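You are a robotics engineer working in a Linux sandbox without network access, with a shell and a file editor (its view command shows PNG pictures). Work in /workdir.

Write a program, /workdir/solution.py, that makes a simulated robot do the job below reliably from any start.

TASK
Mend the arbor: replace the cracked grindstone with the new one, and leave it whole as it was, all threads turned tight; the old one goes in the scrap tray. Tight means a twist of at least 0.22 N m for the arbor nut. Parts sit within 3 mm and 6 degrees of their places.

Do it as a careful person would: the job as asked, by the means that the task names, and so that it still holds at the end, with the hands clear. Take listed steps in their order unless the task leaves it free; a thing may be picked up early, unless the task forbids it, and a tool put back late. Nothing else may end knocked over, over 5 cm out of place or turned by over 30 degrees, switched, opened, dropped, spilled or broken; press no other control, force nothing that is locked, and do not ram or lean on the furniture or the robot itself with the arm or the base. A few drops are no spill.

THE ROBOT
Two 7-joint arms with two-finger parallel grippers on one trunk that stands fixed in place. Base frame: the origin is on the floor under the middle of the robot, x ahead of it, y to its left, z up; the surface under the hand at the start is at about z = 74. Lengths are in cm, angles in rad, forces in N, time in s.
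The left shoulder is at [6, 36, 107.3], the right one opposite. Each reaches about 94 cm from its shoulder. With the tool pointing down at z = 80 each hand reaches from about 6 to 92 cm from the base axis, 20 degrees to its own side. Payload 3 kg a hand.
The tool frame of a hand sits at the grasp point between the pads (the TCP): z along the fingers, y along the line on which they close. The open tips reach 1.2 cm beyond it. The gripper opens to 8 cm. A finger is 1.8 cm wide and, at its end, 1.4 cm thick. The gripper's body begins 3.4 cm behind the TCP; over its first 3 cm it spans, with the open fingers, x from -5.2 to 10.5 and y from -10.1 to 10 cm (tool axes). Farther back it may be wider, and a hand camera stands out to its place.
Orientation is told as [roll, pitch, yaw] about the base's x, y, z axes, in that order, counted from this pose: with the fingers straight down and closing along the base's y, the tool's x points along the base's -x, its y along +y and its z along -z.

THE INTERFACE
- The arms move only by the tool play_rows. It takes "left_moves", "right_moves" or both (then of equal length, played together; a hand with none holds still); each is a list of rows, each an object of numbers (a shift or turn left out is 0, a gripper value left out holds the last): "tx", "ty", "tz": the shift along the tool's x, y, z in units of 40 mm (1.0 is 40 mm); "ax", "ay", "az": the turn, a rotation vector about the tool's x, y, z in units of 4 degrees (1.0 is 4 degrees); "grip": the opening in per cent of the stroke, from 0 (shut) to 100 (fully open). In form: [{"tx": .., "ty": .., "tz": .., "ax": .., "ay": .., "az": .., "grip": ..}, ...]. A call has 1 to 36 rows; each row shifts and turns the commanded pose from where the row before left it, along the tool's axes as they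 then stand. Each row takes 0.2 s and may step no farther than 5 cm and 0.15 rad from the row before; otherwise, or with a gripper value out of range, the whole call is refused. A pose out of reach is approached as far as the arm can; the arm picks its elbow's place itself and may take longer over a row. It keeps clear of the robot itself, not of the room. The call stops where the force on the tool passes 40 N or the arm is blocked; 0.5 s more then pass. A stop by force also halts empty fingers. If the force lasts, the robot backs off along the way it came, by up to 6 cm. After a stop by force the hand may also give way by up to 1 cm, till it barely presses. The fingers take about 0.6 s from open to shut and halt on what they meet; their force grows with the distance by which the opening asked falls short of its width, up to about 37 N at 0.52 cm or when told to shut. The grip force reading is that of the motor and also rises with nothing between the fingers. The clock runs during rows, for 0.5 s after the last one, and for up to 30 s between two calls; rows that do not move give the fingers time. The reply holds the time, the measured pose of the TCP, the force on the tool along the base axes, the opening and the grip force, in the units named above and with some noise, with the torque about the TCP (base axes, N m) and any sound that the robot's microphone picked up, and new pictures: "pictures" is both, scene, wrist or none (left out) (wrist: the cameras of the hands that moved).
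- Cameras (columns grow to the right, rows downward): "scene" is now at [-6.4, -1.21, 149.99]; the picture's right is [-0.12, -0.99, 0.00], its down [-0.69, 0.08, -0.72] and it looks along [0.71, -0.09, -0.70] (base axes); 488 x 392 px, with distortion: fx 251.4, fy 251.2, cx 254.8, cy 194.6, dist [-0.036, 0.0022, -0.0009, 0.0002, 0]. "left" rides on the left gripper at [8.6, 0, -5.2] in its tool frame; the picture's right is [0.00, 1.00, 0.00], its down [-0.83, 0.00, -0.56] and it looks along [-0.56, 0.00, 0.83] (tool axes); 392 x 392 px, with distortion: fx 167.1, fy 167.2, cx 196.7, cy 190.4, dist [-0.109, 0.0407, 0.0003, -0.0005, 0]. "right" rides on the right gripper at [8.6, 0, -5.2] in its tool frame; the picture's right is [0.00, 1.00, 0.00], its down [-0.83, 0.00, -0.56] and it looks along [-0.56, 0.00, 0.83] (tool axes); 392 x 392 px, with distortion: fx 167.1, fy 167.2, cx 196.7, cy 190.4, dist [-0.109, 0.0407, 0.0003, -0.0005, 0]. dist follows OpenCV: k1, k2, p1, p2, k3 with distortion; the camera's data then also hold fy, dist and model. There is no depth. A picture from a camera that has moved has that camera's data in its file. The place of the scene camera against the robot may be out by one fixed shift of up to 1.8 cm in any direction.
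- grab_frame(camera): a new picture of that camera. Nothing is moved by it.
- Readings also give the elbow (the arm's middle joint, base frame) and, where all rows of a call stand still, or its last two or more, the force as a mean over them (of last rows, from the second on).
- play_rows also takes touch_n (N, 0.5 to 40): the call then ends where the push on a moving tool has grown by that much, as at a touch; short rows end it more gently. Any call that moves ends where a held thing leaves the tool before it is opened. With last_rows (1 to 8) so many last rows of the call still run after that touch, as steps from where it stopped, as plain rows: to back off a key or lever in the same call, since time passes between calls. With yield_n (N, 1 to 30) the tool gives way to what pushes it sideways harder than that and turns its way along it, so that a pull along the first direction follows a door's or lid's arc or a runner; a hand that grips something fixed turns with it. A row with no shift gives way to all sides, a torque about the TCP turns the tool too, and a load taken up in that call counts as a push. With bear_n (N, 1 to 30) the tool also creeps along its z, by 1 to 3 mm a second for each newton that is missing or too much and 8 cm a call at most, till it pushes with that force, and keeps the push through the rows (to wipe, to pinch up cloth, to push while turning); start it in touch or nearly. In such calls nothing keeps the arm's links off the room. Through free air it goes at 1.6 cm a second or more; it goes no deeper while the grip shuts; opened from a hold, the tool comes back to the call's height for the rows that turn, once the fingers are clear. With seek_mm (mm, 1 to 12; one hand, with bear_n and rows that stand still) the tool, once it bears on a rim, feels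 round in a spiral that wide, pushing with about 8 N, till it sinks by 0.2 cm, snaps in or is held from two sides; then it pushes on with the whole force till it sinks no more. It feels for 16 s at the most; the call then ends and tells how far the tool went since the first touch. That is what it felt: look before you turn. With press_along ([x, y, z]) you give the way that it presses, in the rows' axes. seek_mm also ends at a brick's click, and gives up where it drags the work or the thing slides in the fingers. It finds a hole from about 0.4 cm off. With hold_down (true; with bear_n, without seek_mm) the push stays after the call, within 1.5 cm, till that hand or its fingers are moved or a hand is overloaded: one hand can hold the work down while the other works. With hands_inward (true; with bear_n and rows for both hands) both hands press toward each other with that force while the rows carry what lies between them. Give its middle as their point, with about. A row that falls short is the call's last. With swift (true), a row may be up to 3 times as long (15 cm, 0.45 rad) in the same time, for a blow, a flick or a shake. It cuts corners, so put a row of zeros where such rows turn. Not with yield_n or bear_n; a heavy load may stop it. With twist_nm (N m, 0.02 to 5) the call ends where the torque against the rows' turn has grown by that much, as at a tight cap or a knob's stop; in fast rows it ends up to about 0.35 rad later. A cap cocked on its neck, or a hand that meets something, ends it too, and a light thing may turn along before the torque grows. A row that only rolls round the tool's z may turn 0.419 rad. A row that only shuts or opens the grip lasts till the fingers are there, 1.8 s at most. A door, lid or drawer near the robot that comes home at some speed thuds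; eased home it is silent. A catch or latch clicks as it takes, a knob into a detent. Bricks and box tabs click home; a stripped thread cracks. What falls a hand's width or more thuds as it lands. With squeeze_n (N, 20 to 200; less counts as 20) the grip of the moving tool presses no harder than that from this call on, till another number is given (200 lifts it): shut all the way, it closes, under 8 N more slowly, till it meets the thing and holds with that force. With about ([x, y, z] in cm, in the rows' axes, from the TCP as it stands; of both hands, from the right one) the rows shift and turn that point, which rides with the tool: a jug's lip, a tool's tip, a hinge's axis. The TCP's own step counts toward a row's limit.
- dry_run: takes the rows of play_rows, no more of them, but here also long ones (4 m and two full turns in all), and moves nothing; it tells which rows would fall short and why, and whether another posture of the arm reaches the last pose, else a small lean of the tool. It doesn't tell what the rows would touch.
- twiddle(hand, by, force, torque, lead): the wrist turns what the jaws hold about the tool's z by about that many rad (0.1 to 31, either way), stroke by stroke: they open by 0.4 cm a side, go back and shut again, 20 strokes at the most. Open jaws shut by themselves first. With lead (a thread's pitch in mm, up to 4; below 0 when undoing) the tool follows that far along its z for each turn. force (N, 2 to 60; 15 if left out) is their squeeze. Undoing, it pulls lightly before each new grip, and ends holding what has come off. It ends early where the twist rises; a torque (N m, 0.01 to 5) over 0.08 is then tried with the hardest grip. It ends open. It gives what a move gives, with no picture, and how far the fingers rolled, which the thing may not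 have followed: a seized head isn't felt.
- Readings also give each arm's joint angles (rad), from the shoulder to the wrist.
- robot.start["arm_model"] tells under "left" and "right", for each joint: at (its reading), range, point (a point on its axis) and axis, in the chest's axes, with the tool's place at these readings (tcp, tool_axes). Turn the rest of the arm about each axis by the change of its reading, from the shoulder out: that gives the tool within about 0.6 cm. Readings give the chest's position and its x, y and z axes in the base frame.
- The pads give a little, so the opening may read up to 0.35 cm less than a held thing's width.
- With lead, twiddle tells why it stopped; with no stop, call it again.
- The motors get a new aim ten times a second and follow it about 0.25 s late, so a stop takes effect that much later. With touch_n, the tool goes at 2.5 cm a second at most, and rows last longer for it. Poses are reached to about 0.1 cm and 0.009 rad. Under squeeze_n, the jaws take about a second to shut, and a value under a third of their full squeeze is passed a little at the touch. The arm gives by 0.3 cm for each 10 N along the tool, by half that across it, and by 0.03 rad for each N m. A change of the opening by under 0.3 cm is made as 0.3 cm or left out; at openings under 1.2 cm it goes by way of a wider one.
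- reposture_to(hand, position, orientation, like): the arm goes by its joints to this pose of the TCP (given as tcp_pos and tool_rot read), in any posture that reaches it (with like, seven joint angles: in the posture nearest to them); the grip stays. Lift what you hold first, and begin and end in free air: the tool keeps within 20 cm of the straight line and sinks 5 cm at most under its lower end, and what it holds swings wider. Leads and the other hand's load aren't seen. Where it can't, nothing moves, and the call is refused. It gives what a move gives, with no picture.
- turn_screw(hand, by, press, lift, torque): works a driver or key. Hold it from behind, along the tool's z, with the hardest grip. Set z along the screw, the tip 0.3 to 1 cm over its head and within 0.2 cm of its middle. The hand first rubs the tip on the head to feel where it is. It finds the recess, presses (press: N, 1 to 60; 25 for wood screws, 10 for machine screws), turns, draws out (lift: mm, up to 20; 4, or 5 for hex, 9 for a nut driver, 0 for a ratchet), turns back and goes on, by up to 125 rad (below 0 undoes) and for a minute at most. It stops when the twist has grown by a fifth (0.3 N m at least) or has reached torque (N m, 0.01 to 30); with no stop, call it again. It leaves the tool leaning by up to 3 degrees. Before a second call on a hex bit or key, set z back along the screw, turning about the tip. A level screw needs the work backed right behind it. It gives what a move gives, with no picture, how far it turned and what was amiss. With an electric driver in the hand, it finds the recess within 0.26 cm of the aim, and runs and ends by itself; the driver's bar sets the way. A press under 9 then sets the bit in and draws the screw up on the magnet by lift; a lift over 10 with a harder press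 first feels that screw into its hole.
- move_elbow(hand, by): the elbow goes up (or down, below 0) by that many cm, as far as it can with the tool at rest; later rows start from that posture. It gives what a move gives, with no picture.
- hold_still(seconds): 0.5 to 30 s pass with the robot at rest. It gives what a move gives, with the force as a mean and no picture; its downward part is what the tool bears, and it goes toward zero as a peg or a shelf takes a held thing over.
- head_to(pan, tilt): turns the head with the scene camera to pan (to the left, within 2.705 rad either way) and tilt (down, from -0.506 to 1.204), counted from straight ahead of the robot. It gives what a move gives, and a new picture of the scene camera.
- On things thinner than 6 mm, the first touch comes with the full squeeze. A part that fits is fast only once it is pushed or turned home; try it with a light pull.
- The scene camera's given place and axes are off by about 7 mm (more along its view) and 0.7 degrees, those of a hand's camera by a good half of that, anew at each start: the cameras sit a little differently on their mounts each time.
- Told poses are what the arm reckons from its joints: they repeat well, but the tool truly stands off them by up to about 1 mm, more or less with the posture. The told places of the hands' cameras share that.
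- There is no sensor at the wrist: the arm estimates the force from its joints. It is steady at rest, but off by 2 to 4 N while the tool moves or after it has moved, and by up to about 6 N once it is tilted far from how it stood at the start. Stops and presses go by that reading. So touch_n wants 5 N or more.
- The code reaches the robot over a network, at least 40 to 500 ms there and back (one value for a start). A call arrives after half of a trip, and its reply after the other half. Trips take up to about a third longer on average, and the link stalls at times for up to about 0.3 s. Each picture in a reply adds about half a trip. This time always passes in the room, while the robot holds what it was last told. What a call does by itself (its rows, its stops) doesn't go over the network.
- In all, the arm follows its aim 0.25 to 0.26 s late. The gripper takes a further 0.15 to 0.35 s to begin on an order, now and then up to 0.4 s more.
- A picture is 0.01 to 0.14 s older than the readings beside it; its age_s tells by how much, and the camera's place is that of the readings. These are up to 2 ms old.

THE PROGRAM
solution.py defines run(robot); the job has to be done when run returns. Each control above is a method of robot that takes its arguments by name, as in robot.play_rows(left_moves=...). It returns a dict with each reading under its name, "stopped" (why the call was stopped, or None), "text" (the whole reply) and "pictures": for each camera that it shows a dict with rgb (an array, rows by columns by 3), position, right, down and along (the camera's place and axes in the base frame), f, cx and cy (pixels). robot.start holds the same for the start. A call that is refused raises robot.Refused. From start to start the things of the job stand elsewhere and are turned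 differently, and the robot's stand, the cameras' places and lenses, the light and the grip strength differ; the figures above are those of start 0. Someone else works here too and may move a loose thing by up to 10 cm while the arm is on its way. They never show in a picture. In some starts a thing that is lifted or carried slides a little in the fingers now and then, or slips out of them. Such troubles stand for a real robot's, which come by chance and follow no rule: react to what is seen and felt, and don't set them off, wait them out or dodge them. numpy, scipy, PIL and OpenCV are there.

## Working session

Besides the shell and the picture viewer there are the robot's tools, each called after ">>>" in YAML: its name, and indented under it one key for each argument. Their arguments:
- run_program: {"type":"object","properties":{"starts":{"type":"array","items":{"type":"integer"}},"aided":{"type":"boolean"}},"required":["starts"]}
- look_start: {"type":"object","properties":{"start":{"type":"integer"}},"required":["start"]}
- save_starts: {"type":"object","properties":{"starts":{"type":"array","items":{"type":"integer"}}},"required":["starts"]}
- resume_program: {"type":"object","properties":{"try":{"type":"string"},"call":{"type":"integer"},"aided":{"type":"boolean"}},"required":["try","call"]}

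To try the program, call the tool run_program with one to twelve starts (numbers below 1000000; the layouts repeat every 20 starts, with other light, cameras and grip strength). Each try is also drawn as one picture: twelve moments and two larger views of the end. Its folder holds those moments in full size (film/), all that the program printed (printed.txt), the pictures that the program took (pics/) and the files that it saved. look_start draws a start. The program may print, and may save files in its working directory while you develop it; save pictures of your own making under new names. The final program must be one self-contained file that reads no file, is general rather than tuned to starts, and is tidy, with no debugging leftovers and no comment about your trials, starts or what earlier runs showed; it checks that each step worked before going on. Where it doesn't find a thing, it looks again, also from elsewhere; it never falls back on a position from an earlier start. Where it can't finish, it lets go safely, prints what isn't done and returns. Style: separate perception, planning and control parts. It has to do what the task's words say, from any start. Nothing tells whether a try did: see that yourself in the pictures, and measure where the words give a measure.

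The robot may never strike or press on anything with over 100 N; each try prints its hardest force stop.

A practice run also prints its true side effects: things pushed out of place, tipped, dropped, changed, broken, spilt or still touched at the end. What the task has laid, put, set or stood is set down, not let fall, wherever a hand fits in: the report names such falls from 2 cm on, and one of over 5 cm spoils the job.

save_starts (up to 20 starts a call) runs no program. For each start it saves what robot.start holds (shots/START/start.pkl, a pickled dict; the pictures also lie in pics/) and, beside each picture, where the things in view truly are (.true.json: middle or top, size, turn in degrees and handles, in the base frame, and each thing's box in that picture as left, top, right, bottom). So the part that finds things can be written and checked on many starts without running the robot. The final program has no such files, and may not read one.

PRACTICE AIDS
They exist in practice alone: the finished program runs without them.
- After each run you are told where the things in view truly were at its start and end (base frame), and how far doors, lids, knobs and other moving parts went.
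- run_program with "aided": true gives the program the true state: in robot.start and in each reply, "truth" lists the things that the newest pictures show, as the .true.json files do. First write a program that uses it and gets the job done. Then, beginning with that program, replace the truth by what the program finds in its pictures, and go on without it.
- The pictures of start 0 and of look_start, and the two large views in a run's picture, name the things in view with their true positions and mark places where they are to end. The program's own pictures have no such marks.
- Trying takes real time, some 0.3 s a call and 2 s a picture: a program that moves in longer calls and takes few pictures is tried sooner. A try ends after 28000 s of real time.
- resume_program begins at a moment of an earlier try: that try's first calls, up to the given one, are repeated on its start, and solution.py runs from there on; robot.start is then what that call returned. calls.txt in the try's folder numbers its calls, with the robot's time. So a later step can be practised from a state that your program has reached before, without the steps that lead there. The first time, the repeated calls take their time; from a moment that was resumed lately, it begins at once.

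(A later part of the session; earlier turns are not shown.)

```bash
cd /workdir && ls && ls runs | tail -8 && cat build.sh && cat runs/028_start5/notes.txt | head -80 && wc -l src/*
```

```text
__pycache__
build.sh
dev
pics
runs
shots
solution.py
src
start0
view
024_start5
025_start13
026_start1
026_start3
027_start1
027_start3
028_start5
028_start9
#!/bin/bash
cd /workdir; cat src/[a-e]_*.py $1 > solution.py; python3 -m py_compile solution.py && wc -l solution.py
0    find_arbor -> [45.  -9.5]
10    find_arbor -> [ 46.5 -11. ]
23    calibrate arbor nut [ 46.5 -11.   85.7] -> [[ 0.16 -0.14  0.31 -0.    0.    0.  ],[ 46.54 -11.03  85.7 ]]
23 > survey
32    find_part new grindstone [ 46.54 -11.03  74.  ] 45 -> [ 40.29 -40.21  74.  ]
32    find_tray [ 46.54 -11.03] 55 -> Tray[42.42  7.61][13.16 12.14]
32 > carry right arbor nut fn
118    lift_off arbor nut -> True
120    hover right Stance[ 35.54 -22.03  75.4 ] yaw 0.0 lean 0.00 open 4.4 room 6.2 -> None
121    is_bare [ 35.54 -22.03  74.  ] 2.70 -> True
122    STOP stopped in row 8 (right hand): the held thing left the tool; the commanded pose is now the [35.59, -21.99, 79.48]
122 !! Slipped  in lay [('right', array([ 35.59, -21.99,  79.48]), 1.53, 'stopped in row 8 (right hand): the held thing left the tool; the commanded pose is now the measured one'), ('left', array([ 42.07,  37.93, 109.97]), 7.99, None)]
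126    find_part arbor nut [ 35.57 -22.01  74.  ] 14 -> [ 35.77 -21.92  74.  ]
127    hover right Stance[ 35.77 -21.92  75.4 ] yaw 0.0 lean 0.00 open 5.2 room 6.0 -> None
128    find_part arbor nut [ 35.77 -21.97  74.  ] 14 -> [ 35.74 -21.92  74.  ]
131    lower 80.40 -> 0.20
132    find_part arbor nut [ 35.77 -21.92  74.  ] 1.50 -> [ 35.75 -21.93  74.  ]
137    lower 75.40 -> -0.05
139    seize right arbor nut [ 35.75 -21.93  75.4 ] -> True
142    hover right Stance[ 35.54 -22.03  75.4 ] yaw 0.0 lean 0.00 open 4.4 room 6.2 -> None
143    is_bare [ 35.54 -22.03  74.  ] 2.70 -> True
146    lower 75.40 -> 0.37
149    find_part arbor nut [ 35.54 -22.03  74.  ] 4 -> [ 35.59 -22.09  74.  ]
149    lay right arbor nut [ 35.54 -22.03  74.  ] -> True
149 > carry right spacer sleeve fn
154    lower 85.70 -> 0.04
156    lift_off spacer sleeve -> True
157    hover right Stance[ 46.04 -26.53  75.4 ] yaw 0.0 lean 0.00 open 3.2 room 2.7 -> None
158    is_bare [ 46.04 -26.53  74.  ] 2.10 -> True
161    lower 75.40 -> -0.02
164    find_part spacer sleeve [ 46.04 -26.53  74.  ] 4 -> [ 46.13 -26.51  74.  ]
164    lay right spacer sleeve [ 46.04 -26.53  74.  ] -> True
164 > carry right steel flange fn
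169    lower 84.80 -> 0.02
171    lift_off steel flange -> True
173    hover right Stance[ 35.54 -31.03  75.4 ] yaw 0.0 lean 0.00 open 4.8 room 2.3 -> None
174    is_bare [ 35.54 -31.03  74.  ] 2.90 -> True
177    lower 75.40 -> 0.02
180    find_part steel flange [ 35.54 -31.03  74.  ] 4 -> [ 35.54 -31.07  74.  ]
180    lay right steel flange [ 35.54 -31.03  74.  ] -> True
180 > scrap
180 > carry right cracked grindstone fn
188    lower 83.60 -> -0.02
190    lift_off cracked grindstone -> True
192    hover right Stance[42.42  7.61 77.1 ] yaw 0.4 lean 0.00 open 6.6 room 1.5 -> None
193    find_tray [42.42  7.61] 25 -> Tray[42.39  7.62][13.16 12.08]
196    lower 77.10 -> 0.14
199    find_part cracked grindstone [42.42  7.61 74.4 ] 4 -> [42.57  7.65 74.4 ]
199    lay right cracked grindstone [42.42  7.61 74.4 ] -> True
199 > carry right new grindstone fn
204    hover right Stance[ 40.29 -40.21  76.7 ] yaw 0.0 lean 0.00 open 7.4 room 3.9 -> None
205    find_part new grindstone [ 40.38 -40.08  74.  ] 14 -> [ 40.17 -40.13  74.  ]
208    lower 81.70 -> 0.22
209    find_part new grindstone [ 40.29 -40.21  74.  ] 1.50 -> [ 40.13 -40.19  74.  ]
213    lower 76.70 -> 0.01
215    seize right new grindstone [ 40.13 -40.19  76.7 ] -> True
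222    rel [ 0.07 -0.08 83.6 ]
222    put_on right new grindstone -> True
222 > carry right steel flange fn
225    hover right Stance[ 35.54 -31.07  75.4 ] yaw 0.0 lean 0.00 open 5.6 room 2.4 -> None
226    find_part steel flange [ 35.42 -31.06  74.  ] 14 -> [ 35.54 -31.04  74.  ]
229    lower 80.40 -> 0.10
230    find_part steel flange [ 35.54 -31.07  74.  ] 1.50 -> [ 35.55 -31.04  74.  ]
235    lower 75.40 -> 0.09
237    seize right steel flange [ 35.55 -31.04  75.4 ] -> True
245    rel [-0.03  0.04 84.9 ]
245    put_on right steel flange -> True
245 > carry right spacer sleeve fn
247    hover right Stance[ 46.13 -26.51  75.4 ] yaw 0.0 lean 0.00 open 4.0 room 2.7 -> None
248    find_part spacer sleeve [ 46.02 -26.54  74.  ] 14 -> [ 46.14 -26.5   74.  ]
251    lower 80.40 -> 0.12
252    find_part spacer sleeve [ 46.13 -26.51  74.  ] 1.50 -> [ 46.15 -26.5   74.  ]
256    lower 75.40 -> -0.01
258    seize right spacer sleeve [ 46.15 -26.5   75.4 ] -> True
264    rel [-0.07 -0.03 85.66]
264    put_on right spacer sleeve -> True
264 > carry right arbor nut fn
266    hover right Stance[ 35.59 -22.09  75.4 ] yaw 0.0 lean 0.00 open 5.2 room 6.2 -> None
267    find_part arbor nut [ 35.49 -22.04  74.  ] 14 -> [ 35.59 -22.08  74.  ]
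270    lower 80.40 -> 0.11
   72 src/a_head.py
  267 src/b_percept.py
  168 src/c_plan.py
  163 src/d_arm.py
  391 src/e_job.py
 1061 total
```

```bash
cd /workdir && cat src/a_head.py src/b_percept.py
```

```text
"""Replace the cracked grindstone on the arbor with the new one.

The right hand unscrews the nut, parks nut, sleeve and flange on the bench, lays the cracked stone in the
scrap tray, stacks the new stone, flange and sleeve on the shaft and turns the nut tight. The left hand helps
where the tray is out of the right hand's reach. Lengths are in cm, angles in rad, places in the base frame.
"""
from contextlib import suppress
from dataclasses import dataclass
from functools import partial
from itertools import chain

import cv2
import numpy as np
from scipy import ndimage, optimize
from scipy.spatial.transform import Rotation


# ======================================================================================================
# The things of the job
# ======================================================================================================

@dataclass(frozen=True)
class Part:
    """A ring that sits on the arbor's shaft."""
    name: str
    radius: float
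    height: float
    seat: float           # z of its underside on the assembled arbor
    grip: float           # height of the TCP over its underside while it is held
    face: tuple           # rings on its face: radius, colour, least and most log brightness over the ground's
    label: float = 0.0    # radius of the paper label on its face
    least_outline: float = 0.45     # edge strength below which a sighting is not believed

    @property
    def colour(self):
        return self.face[0][1]

    def half_depth(self, tilt):
        """Height of its middle over its lowest point."""
        return self.radius * np.sin(tilt) + self.height / 2 * np.cos(tilt)


BENCH_Z = 74.0
NUT = Part('arbor nut', 1.7, 1.5, BENCH_Z + 11.7, 1.4, ((1.15, 'brass', -0.5, 9), (0.2, 'any', -9, 0.0)))
SLEEVE = Part('spacer sleeve', 1.1, 1.4, BENCH_Z + 10.3, 1.4, ((0.85, 'grey', -1.6, 0.35), (0.2, 'any', -9, -1.0)))
FLANGE = Part('steel flange', 1.9, 0.9, BENCH_Z + 9.4, 1.4, ((1.3, 'grey', -0.3, 9), (0.2, 'any', -9, -0.2)))
OLD_STONE = Part('cracked grindstone', 2.8, 2.5, BENCH_Z + 6.9, 2.7,
                 ((2.4, 'grey', -1.0, 0.5), (1.3, 'blue', -1.0, 0.3), (0.2, 'any', -9, -0.4)), 1.95, 0.3)
NEW_STONE = Part('new grindstone', 2.8, 2.5, BENCH_Z + 6.9, 2.7,
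                 ((2.4, 'grey', 0.4, 9), (1.3, 'blue', 0.1, 9)), 1.95)

BORE_RADIUS = 0.6
SHAFT_TIP_Z = BENCH_Z + 12.6
THREAD_PITCH = 0.15
ARBOR_PROFILE = ((2.5, 2.5), (1.9, 6.9), (0.5, 12.6))    # radius and height of cone, lower flange and shaft
PLATE_REACH, PLATE_HEIGHT = 7.5, 1.1
TRAY_SIZE, TRAY_HEIGHT, TRAY_FLOOR_Z = (13.0, 12.0), 3.0, BENCH_Z + 0.4
UP = np.array([0.0, 0.0, 1.0])


def at(xy, z):
    return np.array([xy[0], xy[1], z], float)


def distance(a, b):
    """Distance between two places as seen from above."""
    return float(np.hypot(a[0] - b[0], a[1] - b[1]))


def tool_axes(yaw, lean=0.0, roll=0.0):
    """Tool axes as columns; with all angles zero the fingers point down and close along y."""
    return Rotation.from_euler('xyz', [roll, -lean, yaw]).as_matrix() @ np.diag([-1.0, 1.0, -1.0])


# ======================================================================================================
# Perception
# ======================================================================================================

class View:
    """A picture with its camera's place, and its colours judged against the green of the bench."""

    def __init__(self, picture, mount=None):
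        self.picture = picture
        self.remount(np.zeros(6) if mount is None else mount)
        rgb = picture['rgb'].astype(np.float32)
        self.tones = np.log(cv2.GaussianBlur(rgb, (0, 0), 0.6) + 12)
        log = np.log(cv2.GaussianBlur(rgb, (0, 0), 0.8) + 4)
        green = log[..., 1] - (log[..., 0] + log[..., 2]) / 2
        warm = (log[..., 0] - log[..., 2]) / 2
        likely_bench = (green > 0.07) & (np.abs(warm) < 0.2)
        if likely_bench.mean() > 0.02:
            green += 0.13 - np.median(green[likely_bench])
            warm -= np.median(warm[likely_bench])
        self.light = log.max(axis=2)
        masks = {'bench': (green > 0.065) & (np.abs(warm) < 0.15),
                 'grey': (np.abs(green) < 0.075) & (np.abs(warm) < 0.2),
                 'brass': (warm > 0.3) & (green > 0.08),
                 'blue': warm < -0.11,
                 'red': (warm > 0.2) & (green < -0.2)}
        masks.update(ground=masks['bench'] | masks['red'], any=np.ones(green.shape))
        self.colours = {name: mask.astype(np.float32) for name, mask in masks.items()}

    def remount(self, mount):
        """Correct the camera's told place by a shift and a turn in its own axes."""
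        axes = np.array([self.picture[key] for key in ('right', 'down', 'along')], float).T
        self.position = np.array(self.picture['position'], float) + axes @ mount[:3]
        self.axes = axes @ Rotation.from_rotvec(mount[3:]).as_matrix()

    def project(self, points):
        """Pixel columns and rows of points; those that the camera cannot see land far outside."""
        local = (np.asarray(points, float) - self.position) @ self.axes
        depth = np.maximum(local[..., 2], 1e-3)
        x, y = local[..., 0] / depth, local[..., 1] / depth
        k1, k2, p1, p2, k3 = self.picture['dist']
        r2 = np.minimum(x * x + y * y, 4.0)
        gain = 1 + r2 * (k1 + r2 * (k2 + r2 * k3))
        column = self.picture['f'] * (x * gain + 2 * p1 * x * y + p2 * (r2 + 2 * x * x)) + self.picture['cx']
        row = self.picture['fy'] * (y * gain + p1 * (r2 + 2 * y * y) + 2 * p2 * x * y) + self.picture['cy']
        return np.where((r2 < 4.0)[..., None], np.stack([column, row], axis=-1), -1e4)

    def read(self, image, pixels):
        return ndimage.map_coordinates(image, [pixels[..., 1], pixels[..., 0]], order=1)

    def shows(self, colour, points):
        """1 where the points have that colour in the picture, else 0."""
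        return self.read(self.colours[colour], self.project(points))

    def circle(self, centres, radius, count=24, normals=UP, far_rise=0.0):
        """Circles round the centres, begun towards the camera; their far halves may be raised along the normals."""
        centres, normals = np.asarray(centres, float)[..., None, :], normals[..., None, :]
        angles = (np.arange(count)[:, None] + 0.5) * 2 * np.pi / count
        across = np.cross(normals, self.position - centres)
        across /= np.linalg.norm(across, axis=-1, keepdims=True) + 1e-9
        spokes = np.cos(angles) * np.cross(across, normals) + np.sin(angles) * across
        return centres + radius * spokes + far_rise * (np.cos(angles) < 0) * normals

    def share(self, colour, *circle, **options):
        """How much of each circle has that colour."""
        return self.shows(colour, self.circle(*circle, **options)).mean(axis=-1)

    def edges(self, *circle):
        """How strong an edge the picture shows at each point of the circles, from 0 to 1."""
        pixels = self.project(self.circle(*circle))
        along = np.roll(pixels, 1, axis=-2) - np.roll(pixels, -1, axis=-2)
        along /= np.linalg.norm(along, axis=-1, keepdims=True) + 1e-9
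        across = along[..., ::-1] * (1, -1)
        step = np.maximum(self._step(pixels, across) - self._step(pixels, along), 0)
        return step / (step + 0.3)

    def _step(self, pixels, way):
        return np.linalg.norm([self.read(tone, pixels + way) - self.read(tone, pixels - way)
                               for tone in np.moveaxis(self.tones, -1, 0)], axis=0)


def grid(middle, half_widths, spacing):
    """Points round the middle, as far as the three half widths."""
    ticks = [np.arange(-round(half / spacing), round(half / spacing) + 1) * spacing for half in half_widths]
    return np.asarray(middle, float) + np.stack(np.meshgrid(*ticks, indexing='ij'), axis=-1)


def outline_match(view, part, places, normals=UP):
    """How well the rims of the part, with its underside at each of the places, fall on edges of the picture."""
    bevel = 0.035
    top = places + normals * (part.height - bevel)
    foot = view.edges(places + normals * bevel, part.radius - bevel, 40, normals)
    rims = [view.edges(top, part.radius - bevel, 40, normals), foot[..., :9], foot[..., -9:],
            view.edges(top, BORE_RADIUS, 20, normals)]
    if part.label:
        rims.append(view.edges(top + normals * bevel, part.label, 40, normals))
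    return np.concatenate(rims, axis=-1).mean(axis=-1)


def silhouette_match(view, part, places, normals):
    """How well the part's colour fills its silhouette, and ends there."""
    inside = view.share(part.colour, places + 0.2 * normals, part.radius - 0.25, 16, normals, part.height - 0.4)
    outside = view.share(part.colour, places - 0.4 * normals, part.radius + 0.4, 16, normals, part.height + 0.8)
    return inside * (1 - outside)


def colour_match(view, part, places):
    """How well the face of the part has its colours at each of the places, with bare ground round it."""
    surround = view.project(view.circle(places, part.radius + 0.6, 12, far_rise=part.height))
    ground_light = np.median(view.read(view.light, surround), axis=-1, keepdims=True)
    match = np.minimum(view.read(view.colours['ground'], surround).mean(axis=-1) / 0.7, 1.0)
    for radius, colour, darkest, lightest in part.face:
        ring = view.project(view.circle(places + (0, 0, part.height), radius, 10))
        light = view.read(view.light, ring) - ground_light
        match = match * (view.read(view.colours[colour], ring) * (darkest < light) * (light < lightest)).mean(axis=-1)
    sight = view.position - places
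    return match * (sight[..., 2] > 0.5 * np.linalg.norm(sight, axis=-1))


def fit_outline(view, part, guess, half_widths):
    """The place near the guess where the part's outline fits best, and how well."""
    place, spacing, half_widths = guess, 0.08, np.array(half_widths, float)
    for _ in range(3):
        places = grid(place, half_widths, spacing).reshape(-1, 3)
        match = outline_match(view, part, places)
        place = places[np.argmax(match)]
        half_widths, spacing = np.minimum(half_widths, spacing), spacing / 3
    return place, float(match.max())


def peaks(scores, places, least, count):
    """The places of the highest local peaks of a map of scores."""
    smooth = ndimage.uniform_filter(scores, 3) + scores
    tops = (smooth == ndimage.maximum_filter(smooth, 9)) & (scores >= least)
    return places[tops][np.argsort(-smooth[tops])[:count]]


def find_part(views, part, near, radius):
    """The middle of the underside of the part, if a view shows it lying flat round that place, else None."""
    places = grid(near, (radius, radius, 0), 0.25)[:, :, 0]
    best, best_score = None, 0.0
    for view in views:
        for guess in peaks(colour_match(view, part, places), places, 0.3, 6):
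            place, outline = fit_outline(view, part, guess, (0.55, 0.55, 0))
            colour = colour_match(view, part, place)
            if outline > part.least_outline and colour > 0.4 and outline * colour > best_score:
                best, best_score = place, outline * colour
    return best


def find_newcomers(views, earlier_views, part, near, radius):
    """Places where two views show a blob of the part's colour and size that was not there earlier."""
    places = grid(at(near, BENCH_Z + 0.7 * part.radius), (radius, radius, 0), 0.4)[:, :, 0]
    size = np.hypot(part.radius, part.height / 2)

    def blobs(view):
        core, middle, surround = (view.share(part.colour, places, ring, 8, view.axes[:, 2])
                                  for ring in (0.3 * size, 0.65 * size, size + 0.5))
        return ndimage.maximum_filter(np.maximum((core + middle) / 2 - surround, 0), 3)

    now, before = (np.sort([blobs(view) for view in some], axis=0)[-2] for some in (views, earlier_views))
    return peaks(now - ndimage.maximum_filter(before, 3), places, 0.3, 8)


def fit_pose(views, part, guess):
    """Middle and axis of the part, lying any way up near the guess, or None if the views don't show it there."""
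    def pose(unknowns):
        x, y, lift, tilt, azimuth = unknowns
        middles = np.stack([x, y, BENCH_Z + lift + part.half_depth(tilt)], axis=-1)
        return middles, np.stack([np.sin(tilt) * np.cos(azimuth), np.sin(tilt) * np.sin(azimuth), np.cos(tilt)], -1)

    def mismatch(unknowns):
        middles, axes = pose(unknowns)
        matches = []
        for view in views:
            normals = axes * np.sign(np.sum((view.position - middles) * axes, axis=-1, keepdims=True))
            places = middles - normals * part.height / 2
            matches.append((silhouette_match(view, part, places, normals) + 0.5)
                           * (outline_match(view, part, places, normals) + 0.1))
        return -np.mean(matches, axis=0)

    bounds = [(guess[0] - 2, guess[0] + 2), (guess[1] - 2, guess[1] + 2), (0, 2.6), (0, np.pi / 2), (-np.pi, np.pi)]
    fit = optimize.differential_evolution(mismatch, bounds, strategy='randtobest1bin', popsize=50, maxiter=50,
                                          tol=0.002, polish=False, vectorized=True, updating='deferred', seed=0)
    return pose(fit.x) if -fit.fun > 0.45 else None


def is_bare(view, place, radius):
    """Whether the view shows nothing but bench round that place."""
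    return np.mean([view.share('bench', place, ring) for ring in np.linspace(0.3, radius, 5)]) > 0.9


def find_arbor(views):
    """Where a brass nut stands over a blue plate with bare bench round it, or None."""
    places = grid((60, 0, BENCH_Z), (45, 60, 0), 0.5)[:, :, 0]
    best, best_score = None, 0.25
    for view in views:
        nut = view.share('brass', places + (0, 0, NUT.seat + 1.0 - BENCH_Z), 1.1, 8)
        plate = view.share('blue', places + (0, 0, 1.0), 3.0, 16)
        scores = ndimage.uniform_filter(nut * plate * view.share('bench', places, PLATE_REACH + 0.5, 16), 3)
        if scores.max() > best_score:
            best, best_score = places.reshape(-1, 3)[np.argmax(scores), :2], scores.max()
    return best


@dataclass
class Tray:
    centre: np.ndarray
    size: np.ndarray
    yaw: float

    def rim_distance(self, x, y):
        """Distance of places from the tray's outer wall, below zero inside."""
        dx, dy, cos, sin = x - self.centre[0], y - self.centre[1], np.cos(self.yaw), np.sin(self.yaw)
        return np.maximum(np.abs(dx * cos + dy * sin) - self.size[0] / 2,
                          np.abs(dy * cos - dx * sin) - self.size[1] / 2)


def find_tray(views, near, radius):
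    """The red tray, from the view that shows its footprint most nearly whole, or None."""
    places = grid(at(near, BENCH_Z + 0.1), (radius, radius, 0), 0.2)[:, :, 0]
    best, least_error = None, 1.0
    for view in views:
        outlines, _ = cv2.findContours(view.colours['red'].astype(np.uint8), cv2.RETR_EXTERNAL, cv2.CHAIN_APPROX_NONE)
        for outline in outlines:
            if cv2.contourArea(outline) < 300:
                continue
            hull = cv2.fillConvexPoly(np.zeros_like(view.light), cv2.convexHull(outline), 1.0)
            inside = np.all([view.read(hull, view.project(places + (0, 0, z))) > 0.5
                             for z in (0, TRAY_HEIGHT - 0.2)], axis=0)
            if inside.any():
                centre, size, angle = cv2.minAreaRect(places[inside][:, :2].astype(np.float32))
                error = np.abs(np.sort(size) - np.sort(TRAY_SIZE)).max()
                if error < least_error:
                    best, least_error = Tray(np.array(centre), np.array(size), np.radians(angle)), error
    return best


def calibrate(views, part, guess):
    """How a hand's camera really sits and where the part is, from views at several yaws; None if they disagree."""
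    mount, place = np.zeros(6), np.array(guess, float)
    middle = np.array([0, 0, part.height / 2])

    def misfit(unknowns, pixels):
        errors = []
        for view, pixel in zip(views, pixels):
            view.remount(unknowns[:6])
            errors.extend(view.project(at(unknowns[6:], place[2]) + middle) - pixel)
        return np.concatenate([errors, unknowns[:3] / 0.8, unknowns[3:6] / 0.016])

    for half_width in (1.6, 0.5, 0.2):
        sightings = [fit_outline(view, part, place, (half_width, half_width, 0)) for view in views]
        pixels = [view.project(seen + middle) for view, (seen, _) in zip(views, sightings)]
        fit = optimize.least_squares(misfit, [*mount, *place[:2]], args=(pixels,), loss='soft_l1', f_scale=0.5,
                                     x_scale='jac')
        mount, place = fit.x[:6], at(fit.x[6:], place[2])
        errors = np.abs(misfit(fit.x, pixels)[:-6])
    if np.median([match for _, match in sightings]) < part.least_outline or errors.mean() > 0.8:
        return None
    return mount, place


def felt_centre(*poses):
    """The middle of a fixed round thing, from two poses (position, axes) of a hand that grips it."""
    normals = np.array([axes[:2, 1] for _, axes in poses])
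    return np.linalg.solve(normals, [normal @ position[:2] for normal, (position, _) in zip(normals, poses)])
```

```bash
cd /workdir && cat src/c_plan.py src/d_arm.py
```

```text
# ======================================================================================================
# Planning
# ======================================================================================================

SHOULDER = {'left': (6.0, 36.0), 'right': (6.0, -36.0)}
REACH = 78.5                    # from the shoulder, seen from above, with the fingers pointing down
WRIST_HEIGHT = 20.7             # of the wrist over the TCP
WRIST_RANGE = (-1.85, 2.4)      # yaw of the hand against the bearing of its arm
YAWS = np.arange(-2.4, 2.81, 0.1)
MOST_LEAN = 0.42                # farther, the hand's camera would touch the bench

# Boxes of the hand in tool axes: middle x and y, half length and width, height of the underside over the TCP.
HAND_BOXES = ((0.0, 0.0, 2.3, 10.3, 3.4),      # body
              (-3.9, 0.0, 1.3, 1.9, 4.5),      # back of the body
              (9.3, 0.0, 2.0, 2.0, 4.8),       # camera
              (5.2, 0.0, 2.8, 1.5, 7.0),       # camera bracket
              (0.0, 0.0, 4.4, 4.4, 11.0))      # wrist


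@dataclass
class Stance:
    """A pose of the hand with the opening of its fingers, and the least gap to its surroundings there."""
    tcp: np.ndarray
    yaw: float
    lean: float
    opening: float
    room: float


def bearing(side, xy):
    return float(np.arctan2(xy[1] - SHOULDER[side][1], xy[0] - SHOULDER[side][0]))


def within_reach(side, xy, margin=0.0):
    return np.hypot(xy[0] - SHOULDER[side][0], xy[1] - SHOULDER[side][1]) <= REACH - margin


def into_reach(side, xy, margin=0.0, least=0.0):
    """The place nearest to xy that the arm reaches with this margin, at least that far from the shoulder."""
    arm = np.asarray(xy[:2], float) - SHOULDER[side]
    length = np.linalg.norm(arm)
    return SHOULDER[side] + arm * np.clip(length, least, REACH - margin) / length


def reaches(side, tcp, yaw, lean):
    wrist = tcp - WRIST_HEIGHT * tool_axes(yaw, lean)[:, 2]
    return within_reach(side, wrist, -0.5) and WRIST_RANGE[0] < yaw - bearing(side, wrist) < WRIST_RANGE[1]


def opening_for(part):
    return min(8.0, 2 * part.radius + 1.8)


def flattest_lean(stance, axis):
    """The lean at which a part that was gripped in this stance, with its axis that way, lies most nearly flat."""
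    held_axis = tool_axes(stance.yaw, stance.lean).T @ axis
    return max((0.0, stance.lean, -MOST_LEAN), key=lambda lean: min(abs(tool_axes(0, lean)[2] @ held_axis), 0.95))


class BenchMap:
    """What stands on the bench round the arbor; chooses free spots and stances of the hand."""
    CELL = 0.5

    def __init__(self, axis, views, tray, loose, mounted):
        self.axis, self.tray, self.loose, self.mounted = axis, tray, loose, mounted
        self.x, self.y = np.meshgrid(axis[0] + np.arange(-32, 32, self.CELL),
                                     axis[1] + np.arange(-56, 50, self.CELL), indexing='ij')
        cells = np.stack([self.x, self.y, np.full_like(self.x, BENCH_Z)], axis=-1)
        bare = np.any([view.shows('bench', cells) > 0.5 for view in views], axis=0)
        bare = ndimage.binary_opening(ndimage.binary_closing(bare), iterations=2)
        for part, place in loose.items():
            bare |= self._distance(place) < part.radius + 1.5
        plate = ~bare & (self._distance(axis) < PLATE_REACH)
        self.bare = bare | (tray.rim_distance(self.x, self.y) < 2.5) & ~plate
        self.fixed = np.where(plate, PLATE_HEIGHT, self._unknown_heights(self.bare | plate))
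        for radius, height in ARBOR_PROFILE:
            self.fixed[self._distance(axis) <= radius] = height

    def _distance(self, xy):
        return np.hypot(self.x - xy[0], self.y - xy[1])

    def _unknown_heights(self, known):
        """What hides the bench is taken to rise steeply from its near edge; beside the bench is wall."""
        last_known = np.maximum.accumulate(np.where(known, self.x, -np.inf), axis=0)
        heights = np.where(known, 0.0, np.minimum(2.0 + 2.0 * (self.x - last_known), 40.0))
        heights[np.isinf(last_known) & known.any(axis=0)] = 0.0
        return heights

    def occupy(self, xy, radius):
        """Note that something stands where the bench was taken to be bare."""
        self.fixed[self._distance(xy) <= radius] += 2.0

    def on_ground(self, xy):
        return at(xy, TRAY_FLOOR_Z if self.tray.rim_distance(*xy[:2]) < 0 else BENCH_Z)

    def _heights(self, without):
        heights = self.fixed.copy()
        heights[np.abs(self.tray.rim_distance(self.x, self.y) + 0.25) < 0.5] = TRAY_HEIGHT
        tops = [(place, part.radius, place[2] + part.height) for part, place in self.loose.items() if part != without]
        tops += [(self.axis, part.radius, part.seat + part.height) for part in self.mounted]
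        for place, radius, top in tops:
            inside = self._distance(place) <= radius
            heights[inside] = np.maximum(heights[inside], top - BENCH_Z)
        return heights

    def _obstacles(self, near, without):
        """Points on and in the things round a place, but for that part."""
        heights = self._heights(without)
        return np.concatenate([np.stack([self.x, self.y, BENCH_Z + np.minimum(heights, top)], axis=-1)
                               [(heights > bottom) & (self._distance(near) < 16)]
                               for bottom, top in ((0, 3), (3, 7), (7, 10), (10, 16), (16, 40))])

    @staticmethod
    def _room(obstacles, tcp, yaw, lean, opening):
        x, y, z = ((obstacles - tcp) @ tool_axes(yaw, lean)).T
        fingers = [(0.0, side * (opening + width) / 2, 0.9, width / 2, underside)
                   for side in (-1, 1) for width, underside in ((1.4, -1.2), (2.6, 1.2))]
        gaps = []
        for middle_x, middle_y, half_x, half_y, underside in (*HAND_BOXES, *fingers):
            apart = np.stack([np.abs(x - middle_x) - half_x, np.abs(y - middle_y) - half_y, underside + z])
            gaps.append(np.linalg.norm(np.maximum(apart, 0), axis=0) + np.minimum(apart.max(axis=0), 0))
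        return float(np.min(gaps, initial=np.inf))

    def stance(self, side, tcp, opening, part=None, yaws=YAWS, leans=(0.0,)):
        """The stance nearest to straight ahead that leaves the hand ample room, or else the most; None if too far."""
        obstacles = self._obstacles(tcp, part)
        stances = [Stance(tcp, float(yaw), lean, opening, self._room(obstacles, tcp, yaw, lean, opening))
                   for lean in leans for yaw in yaws if reaches(side, tcp, yaw, lean)]
        return max(stances, default=None,
                   key=lambda stance: min(stance.room, 2.0) - 0.2 * abs(stance.yaw) - 0.2 * stance.yaw ** 4 / 4)

    def grip(self, side, part, middle, axis=UP):
        """A stance for gripping the part as it lies: across its rim if there is room, else by its faces."""
        tilt, azimuth = np.arccos(min(abs(axis[2]), 1.0)), np.arctan2(axis[1], axis[0])
        askew = np.abs(np.sin(YAWS - azimuth))
        across_rim, on_rim = YAWS[askew * np.sin(tilt) < 0.2], tilt > 1.1
        ways = [(opening_for(part), across_rim, lean) for lean in ((MOST_LEAN, 0.0) if on_rim else (0.0, MOST_LEAN))]
        ways += [(part.height + 1.8, YAWS[askew > 0.98], lean) for lean in (0.0, MOST_LEAN) if on_rim]
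        lowest, stances = middle[2] - part.half_depth(tilt), []
        for opening, yaws, lean in ways:
            height = max(part.half_depth(tilt) + 0.3 if on_rim else part.grip, 1.4 + 0.6 * lean)
            stance = self.stance(side, at(middle, lowest + height), opening, part, yaws, (lean,))
            if stance and stance.room > 0.2:
                return stance
            stances += [stance] if stance else []
        return max(stances, key=lambda stance: stance.room, default=None)

    def room_to_turn(self, side, tcp, first, last):
        """Least room of the hand while it turns at tcp from one yaw and lean to another."""
        obstacles = self._obstacles(tcp, None)
        return min(self._room(obstacles, tcp, yaw, lean, 8.0) if reaches(side, tcp, yaw, lean) else -np.inf
                   for yaw, lean in np.linspace(first, last, 7))

    def free_spot(self, part, sides, near):
        """A bare spot for the part, well away from edges and other things, that these arms reach."""
        heights = self._heights(part)
        room = ndimage.distance_transform_edt(np.pad(self.bare & (heights == 0), 1))[1:-1, 1:-1] * self.CELL
        headroom = ndimage.distance_transform_edt(heights < 4.0) * self.CELL
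        inland = ndimage.distance_transform_edt(ndimage.binary_fill_holes(self.bare)) * self.CELL
        score = (np.minimum(room - part.radius, 5.5) + 0.5 * np.minimum(headroom, 13.0)
                 + 0.4 * np.minimum(inland, 12.0) - 0.06 * self._distance(near))
        for side in sides:
            score[~within_reach(side, (self.x, self.y), margin=5.0)] = -np.inf
        score[room < part.radius + 2.0] = -np.inf
        best = np.unravel_index(np.argmax(score), score.shape)
        return at((self.x[best], self.y[best]), BENCH_Z) if np.isfinite(score[best]) else None


# ======================================================================================================
# Control: one arm
# ======================================================================================================

SURVEY_Z = BENCH_Z + 31         # the hand is above everything on the bench
TRAVEL_Z = SHAFT_TIP_Z + 4.5    # a held part clears the arbor


class Trouble(Exception):
    """The job cannot go on."""


class Slipped(Exception):
    """The part has left the fingers."""


class Arm:
    """Moves a hand to absolute poses by keeping track of the pose that was last commanded."""
    SQUEEZE = 60.0
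    WRIST_GIVE = 0.03           # rad for each N m
    LEG = 20.0                  # longest level move before the elbow is looked after

    def __init__(self, robot, side):
        self.robot, self.side = robot, side
        self.reading = robot.start
        self.holding = None
        self.mount = None
        self._aim_at_measured()

    def _read(self, key):
        return np.array(self.reading[f'{self.side}_{key}'], float)

    @property
    def position(self):
        return self._read('tcp_pos')

    @property
    def axes(self):
        roll, pitch, yaw = self._read('tool_rot')
        return tool_axes(yaw, -pitch, roll)

    @property
    def gap(self):
        return float(self._read('finger_gap'))

    @property
    def squeezes(self):
        """Whether the fingers press on something between them."""
        return self.gap > 0.4 and self._read('grasp_force') > 12.0

    def _aim_at_measured(self):
        _, pitch, self.yaw = self._read('tool_rot')
        self.aim, self.aim_axes, self.lean = self.position, self.axes, -pitch

    def _take_reading(self, reading):
        self.reading = reading
        if self.holding and (not self.squeezes or 'left the tool' in (reading['stopped'] or '')):
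            self.holding = None
            self._aim_at_measured()
            raise Slipped

    def _play(self, rows, **options):
        """Play rows and tell whether they were stopped."""
        self._take_reading(self.robot.play_rows(**{f'{self.side}_moves': rows}, **options))
        stopped = bool(self.reading['stopped'])
        if stopped or 'bear_n' in options:
            self._aim_at_measured()
        return stopped

    def move(self, position=None, yaw=None, lean=None, step=3.0, turn=0.12, **options):
        """Go straight to a pose; what is left out stays. Tells whether the move was stopped."""
        start = np.array([*self.aim, self.yaw, self.lean])
        end = np.array([*(self.aim if position is None else position),
                        self.yaw if yaw is None else yaw, self.lean if lean is None else lean])
        count = int(np.ceil(max(np.linalg.norm((end - start)[:3]) / step,
                                np.linalg.norm((end - start)[3:]) / turn, 1)))
        path = np.linspace(start, end, count + 1)[1:]
        for stretch in np.array_split(path, -(-count // 36)):
            rows = []
            for pose in stretch:
                axes = tool_axes(*pose[3:])
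                shift = self.aim_axes.T @ (pose[:3] - self.aim) / 4
                swing = Rotation.from_matrix(self.aim_axes.T @ axes).as_rotvec(degrees=True) / 4
                rows.append(dict(zip(('tx', 'ty', 'tz', 'ax', 'ay', 'az'), map(float, (*shift, *swing)))))
                self.aim, self.aim_axes, (self.yaw, self.lean) = pose[:3], axes, pose[3:]
            if self._play(rows, **options):
                return True
        return False

    def go(self, position, yaw=None, lean=None, within=0.2, **options):
        """Move through free air, and make sure that the hand gets there."""
        yaw, lean = self.yaw if yaw is None else yaw, self.lean if lean is None else lean
        for _ in range(3):
            if self.move(position, yaw, lean, **options):
                raise Trouble(f'the {self.side} arm met something on its way')
            if np.linalg.norm(self.position - position) < within and np.abs(self.axes - self.aim_axes).max() < 0.015:
                return
            self._aim_at_measured()
        if np.linalg.norm(self.position - position) > 1.0:
            raise Trouble(f'the {self.side} arm does not reach {np.round(position, 1)}')

    def rise(self, z, step=2.0):
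        if z > self.aim[2] + 0.2:
            self.go(at(self.aim, z), step=step)

    def travel(self, xy, z, yaw=0.0, lean=0.0, turn_first=True):
        """Go up, across and down to a pose, turning the hand before or after the way across."""
        self.rise(TRAVEL_Z)
        if z > self.aim[2] + 0.2:
            self.go(at(into_reach(self.side, self.aim, 3.0), z))
        if turn_first and abs(yaw - self.yaw) + abs(lean - self.lean) > 0.02:
            self.go(self.aim, yaw, lean)
        start, end = self.aim, at(xy, max(z, self.aim[2]))
        for waypoint in np.linspace(start, end, int(distance(start, end) // self.LEG) + 2)[1:]:
            self.go(waypoint, step=4.0 if self.holding else 2.0)
            self._tuck_elbow()
        if abs(yaw - self.yaw) + abs(lean - self.lean) + abs(z - self.aim[2]) > 0.02:
            self.go(at(xy, z), yaw, lean)

    def _tuck_elbow(self):
        """Keep the elbow from drifting outward: the first and third joints share the arm's bearing."""
        joints, aim, yaw = self._read('joint angles'), self.aim, self.yaw
        ahead = bearing(self.side, aim)
        if abs(joints[0] - 0.4 * ahead) > 0.25 and abs(self.lean) < 0.02:
            joints[::2] = 0.4 * ahead, 0.6 * ahead, 0.0, ahead - yaw
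            with suppress(self.robot.Refused):
                self._take_reading(self.robot.reposture_to(hand=self.side, position=aim.tolist(),
                                                           orientation=[0.0, 0.0, float(yaw)], like=joints.tolist()))
                self._aim_at_measured()
                self.go(aim, yaw, 0.0)

    def lower(self, z, overshoot=0.0):
        """Go straight down to the first touch, expected at z; tells how far over z the hand then is."""
        if not (self.aim[2] > z + 1.5 and self.move(at(self.aim, z + 1.0), step=0.5, touch_n=10.0)):
            self.move(at(self.aim, z - overshoot), step=0.15, touch_n=7.0)
        return self.position[2] - z

    def wait(self, seconds, **options):
        self._play([{}] * int(np.ceil(seconds / 0.2)), **options)

    def seek(self):
        """Feel round for the shaft with the held part, and push it down over it."""
        self.wait(0.6, bear_n=8.0, seek_mm=6.0)

    def open(self, width):
        """Open the fingers; tells the clockwise twist that they bore, from how far the wrist springs back."""
        loaded_yaw = self._read('tool_rot')[2]
        self.holding = None
        self._play([{'grip': width / 8 * 100}])
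        return (loaded_yaw - self._read('tool_rot')[2]) / self.WRIST_GIVE

    def close_on(self, part, width=None):
        """Shut the fingers and tell whether they hold something as wide as the part."""
        self._play([{'grip': 0}], squeeze_n=self.SQUEEZE)
        fits = -0.5 < self.gap - (width or 2 * part.radius) < 0.25
        self.holding = part if self.squeezes and fits else None
        return self.holding is not None

    def look(self):
        self.wait(0.2, pictures='wrist')
        return View(self.reading['pictures'][self.side], self.mount)
```

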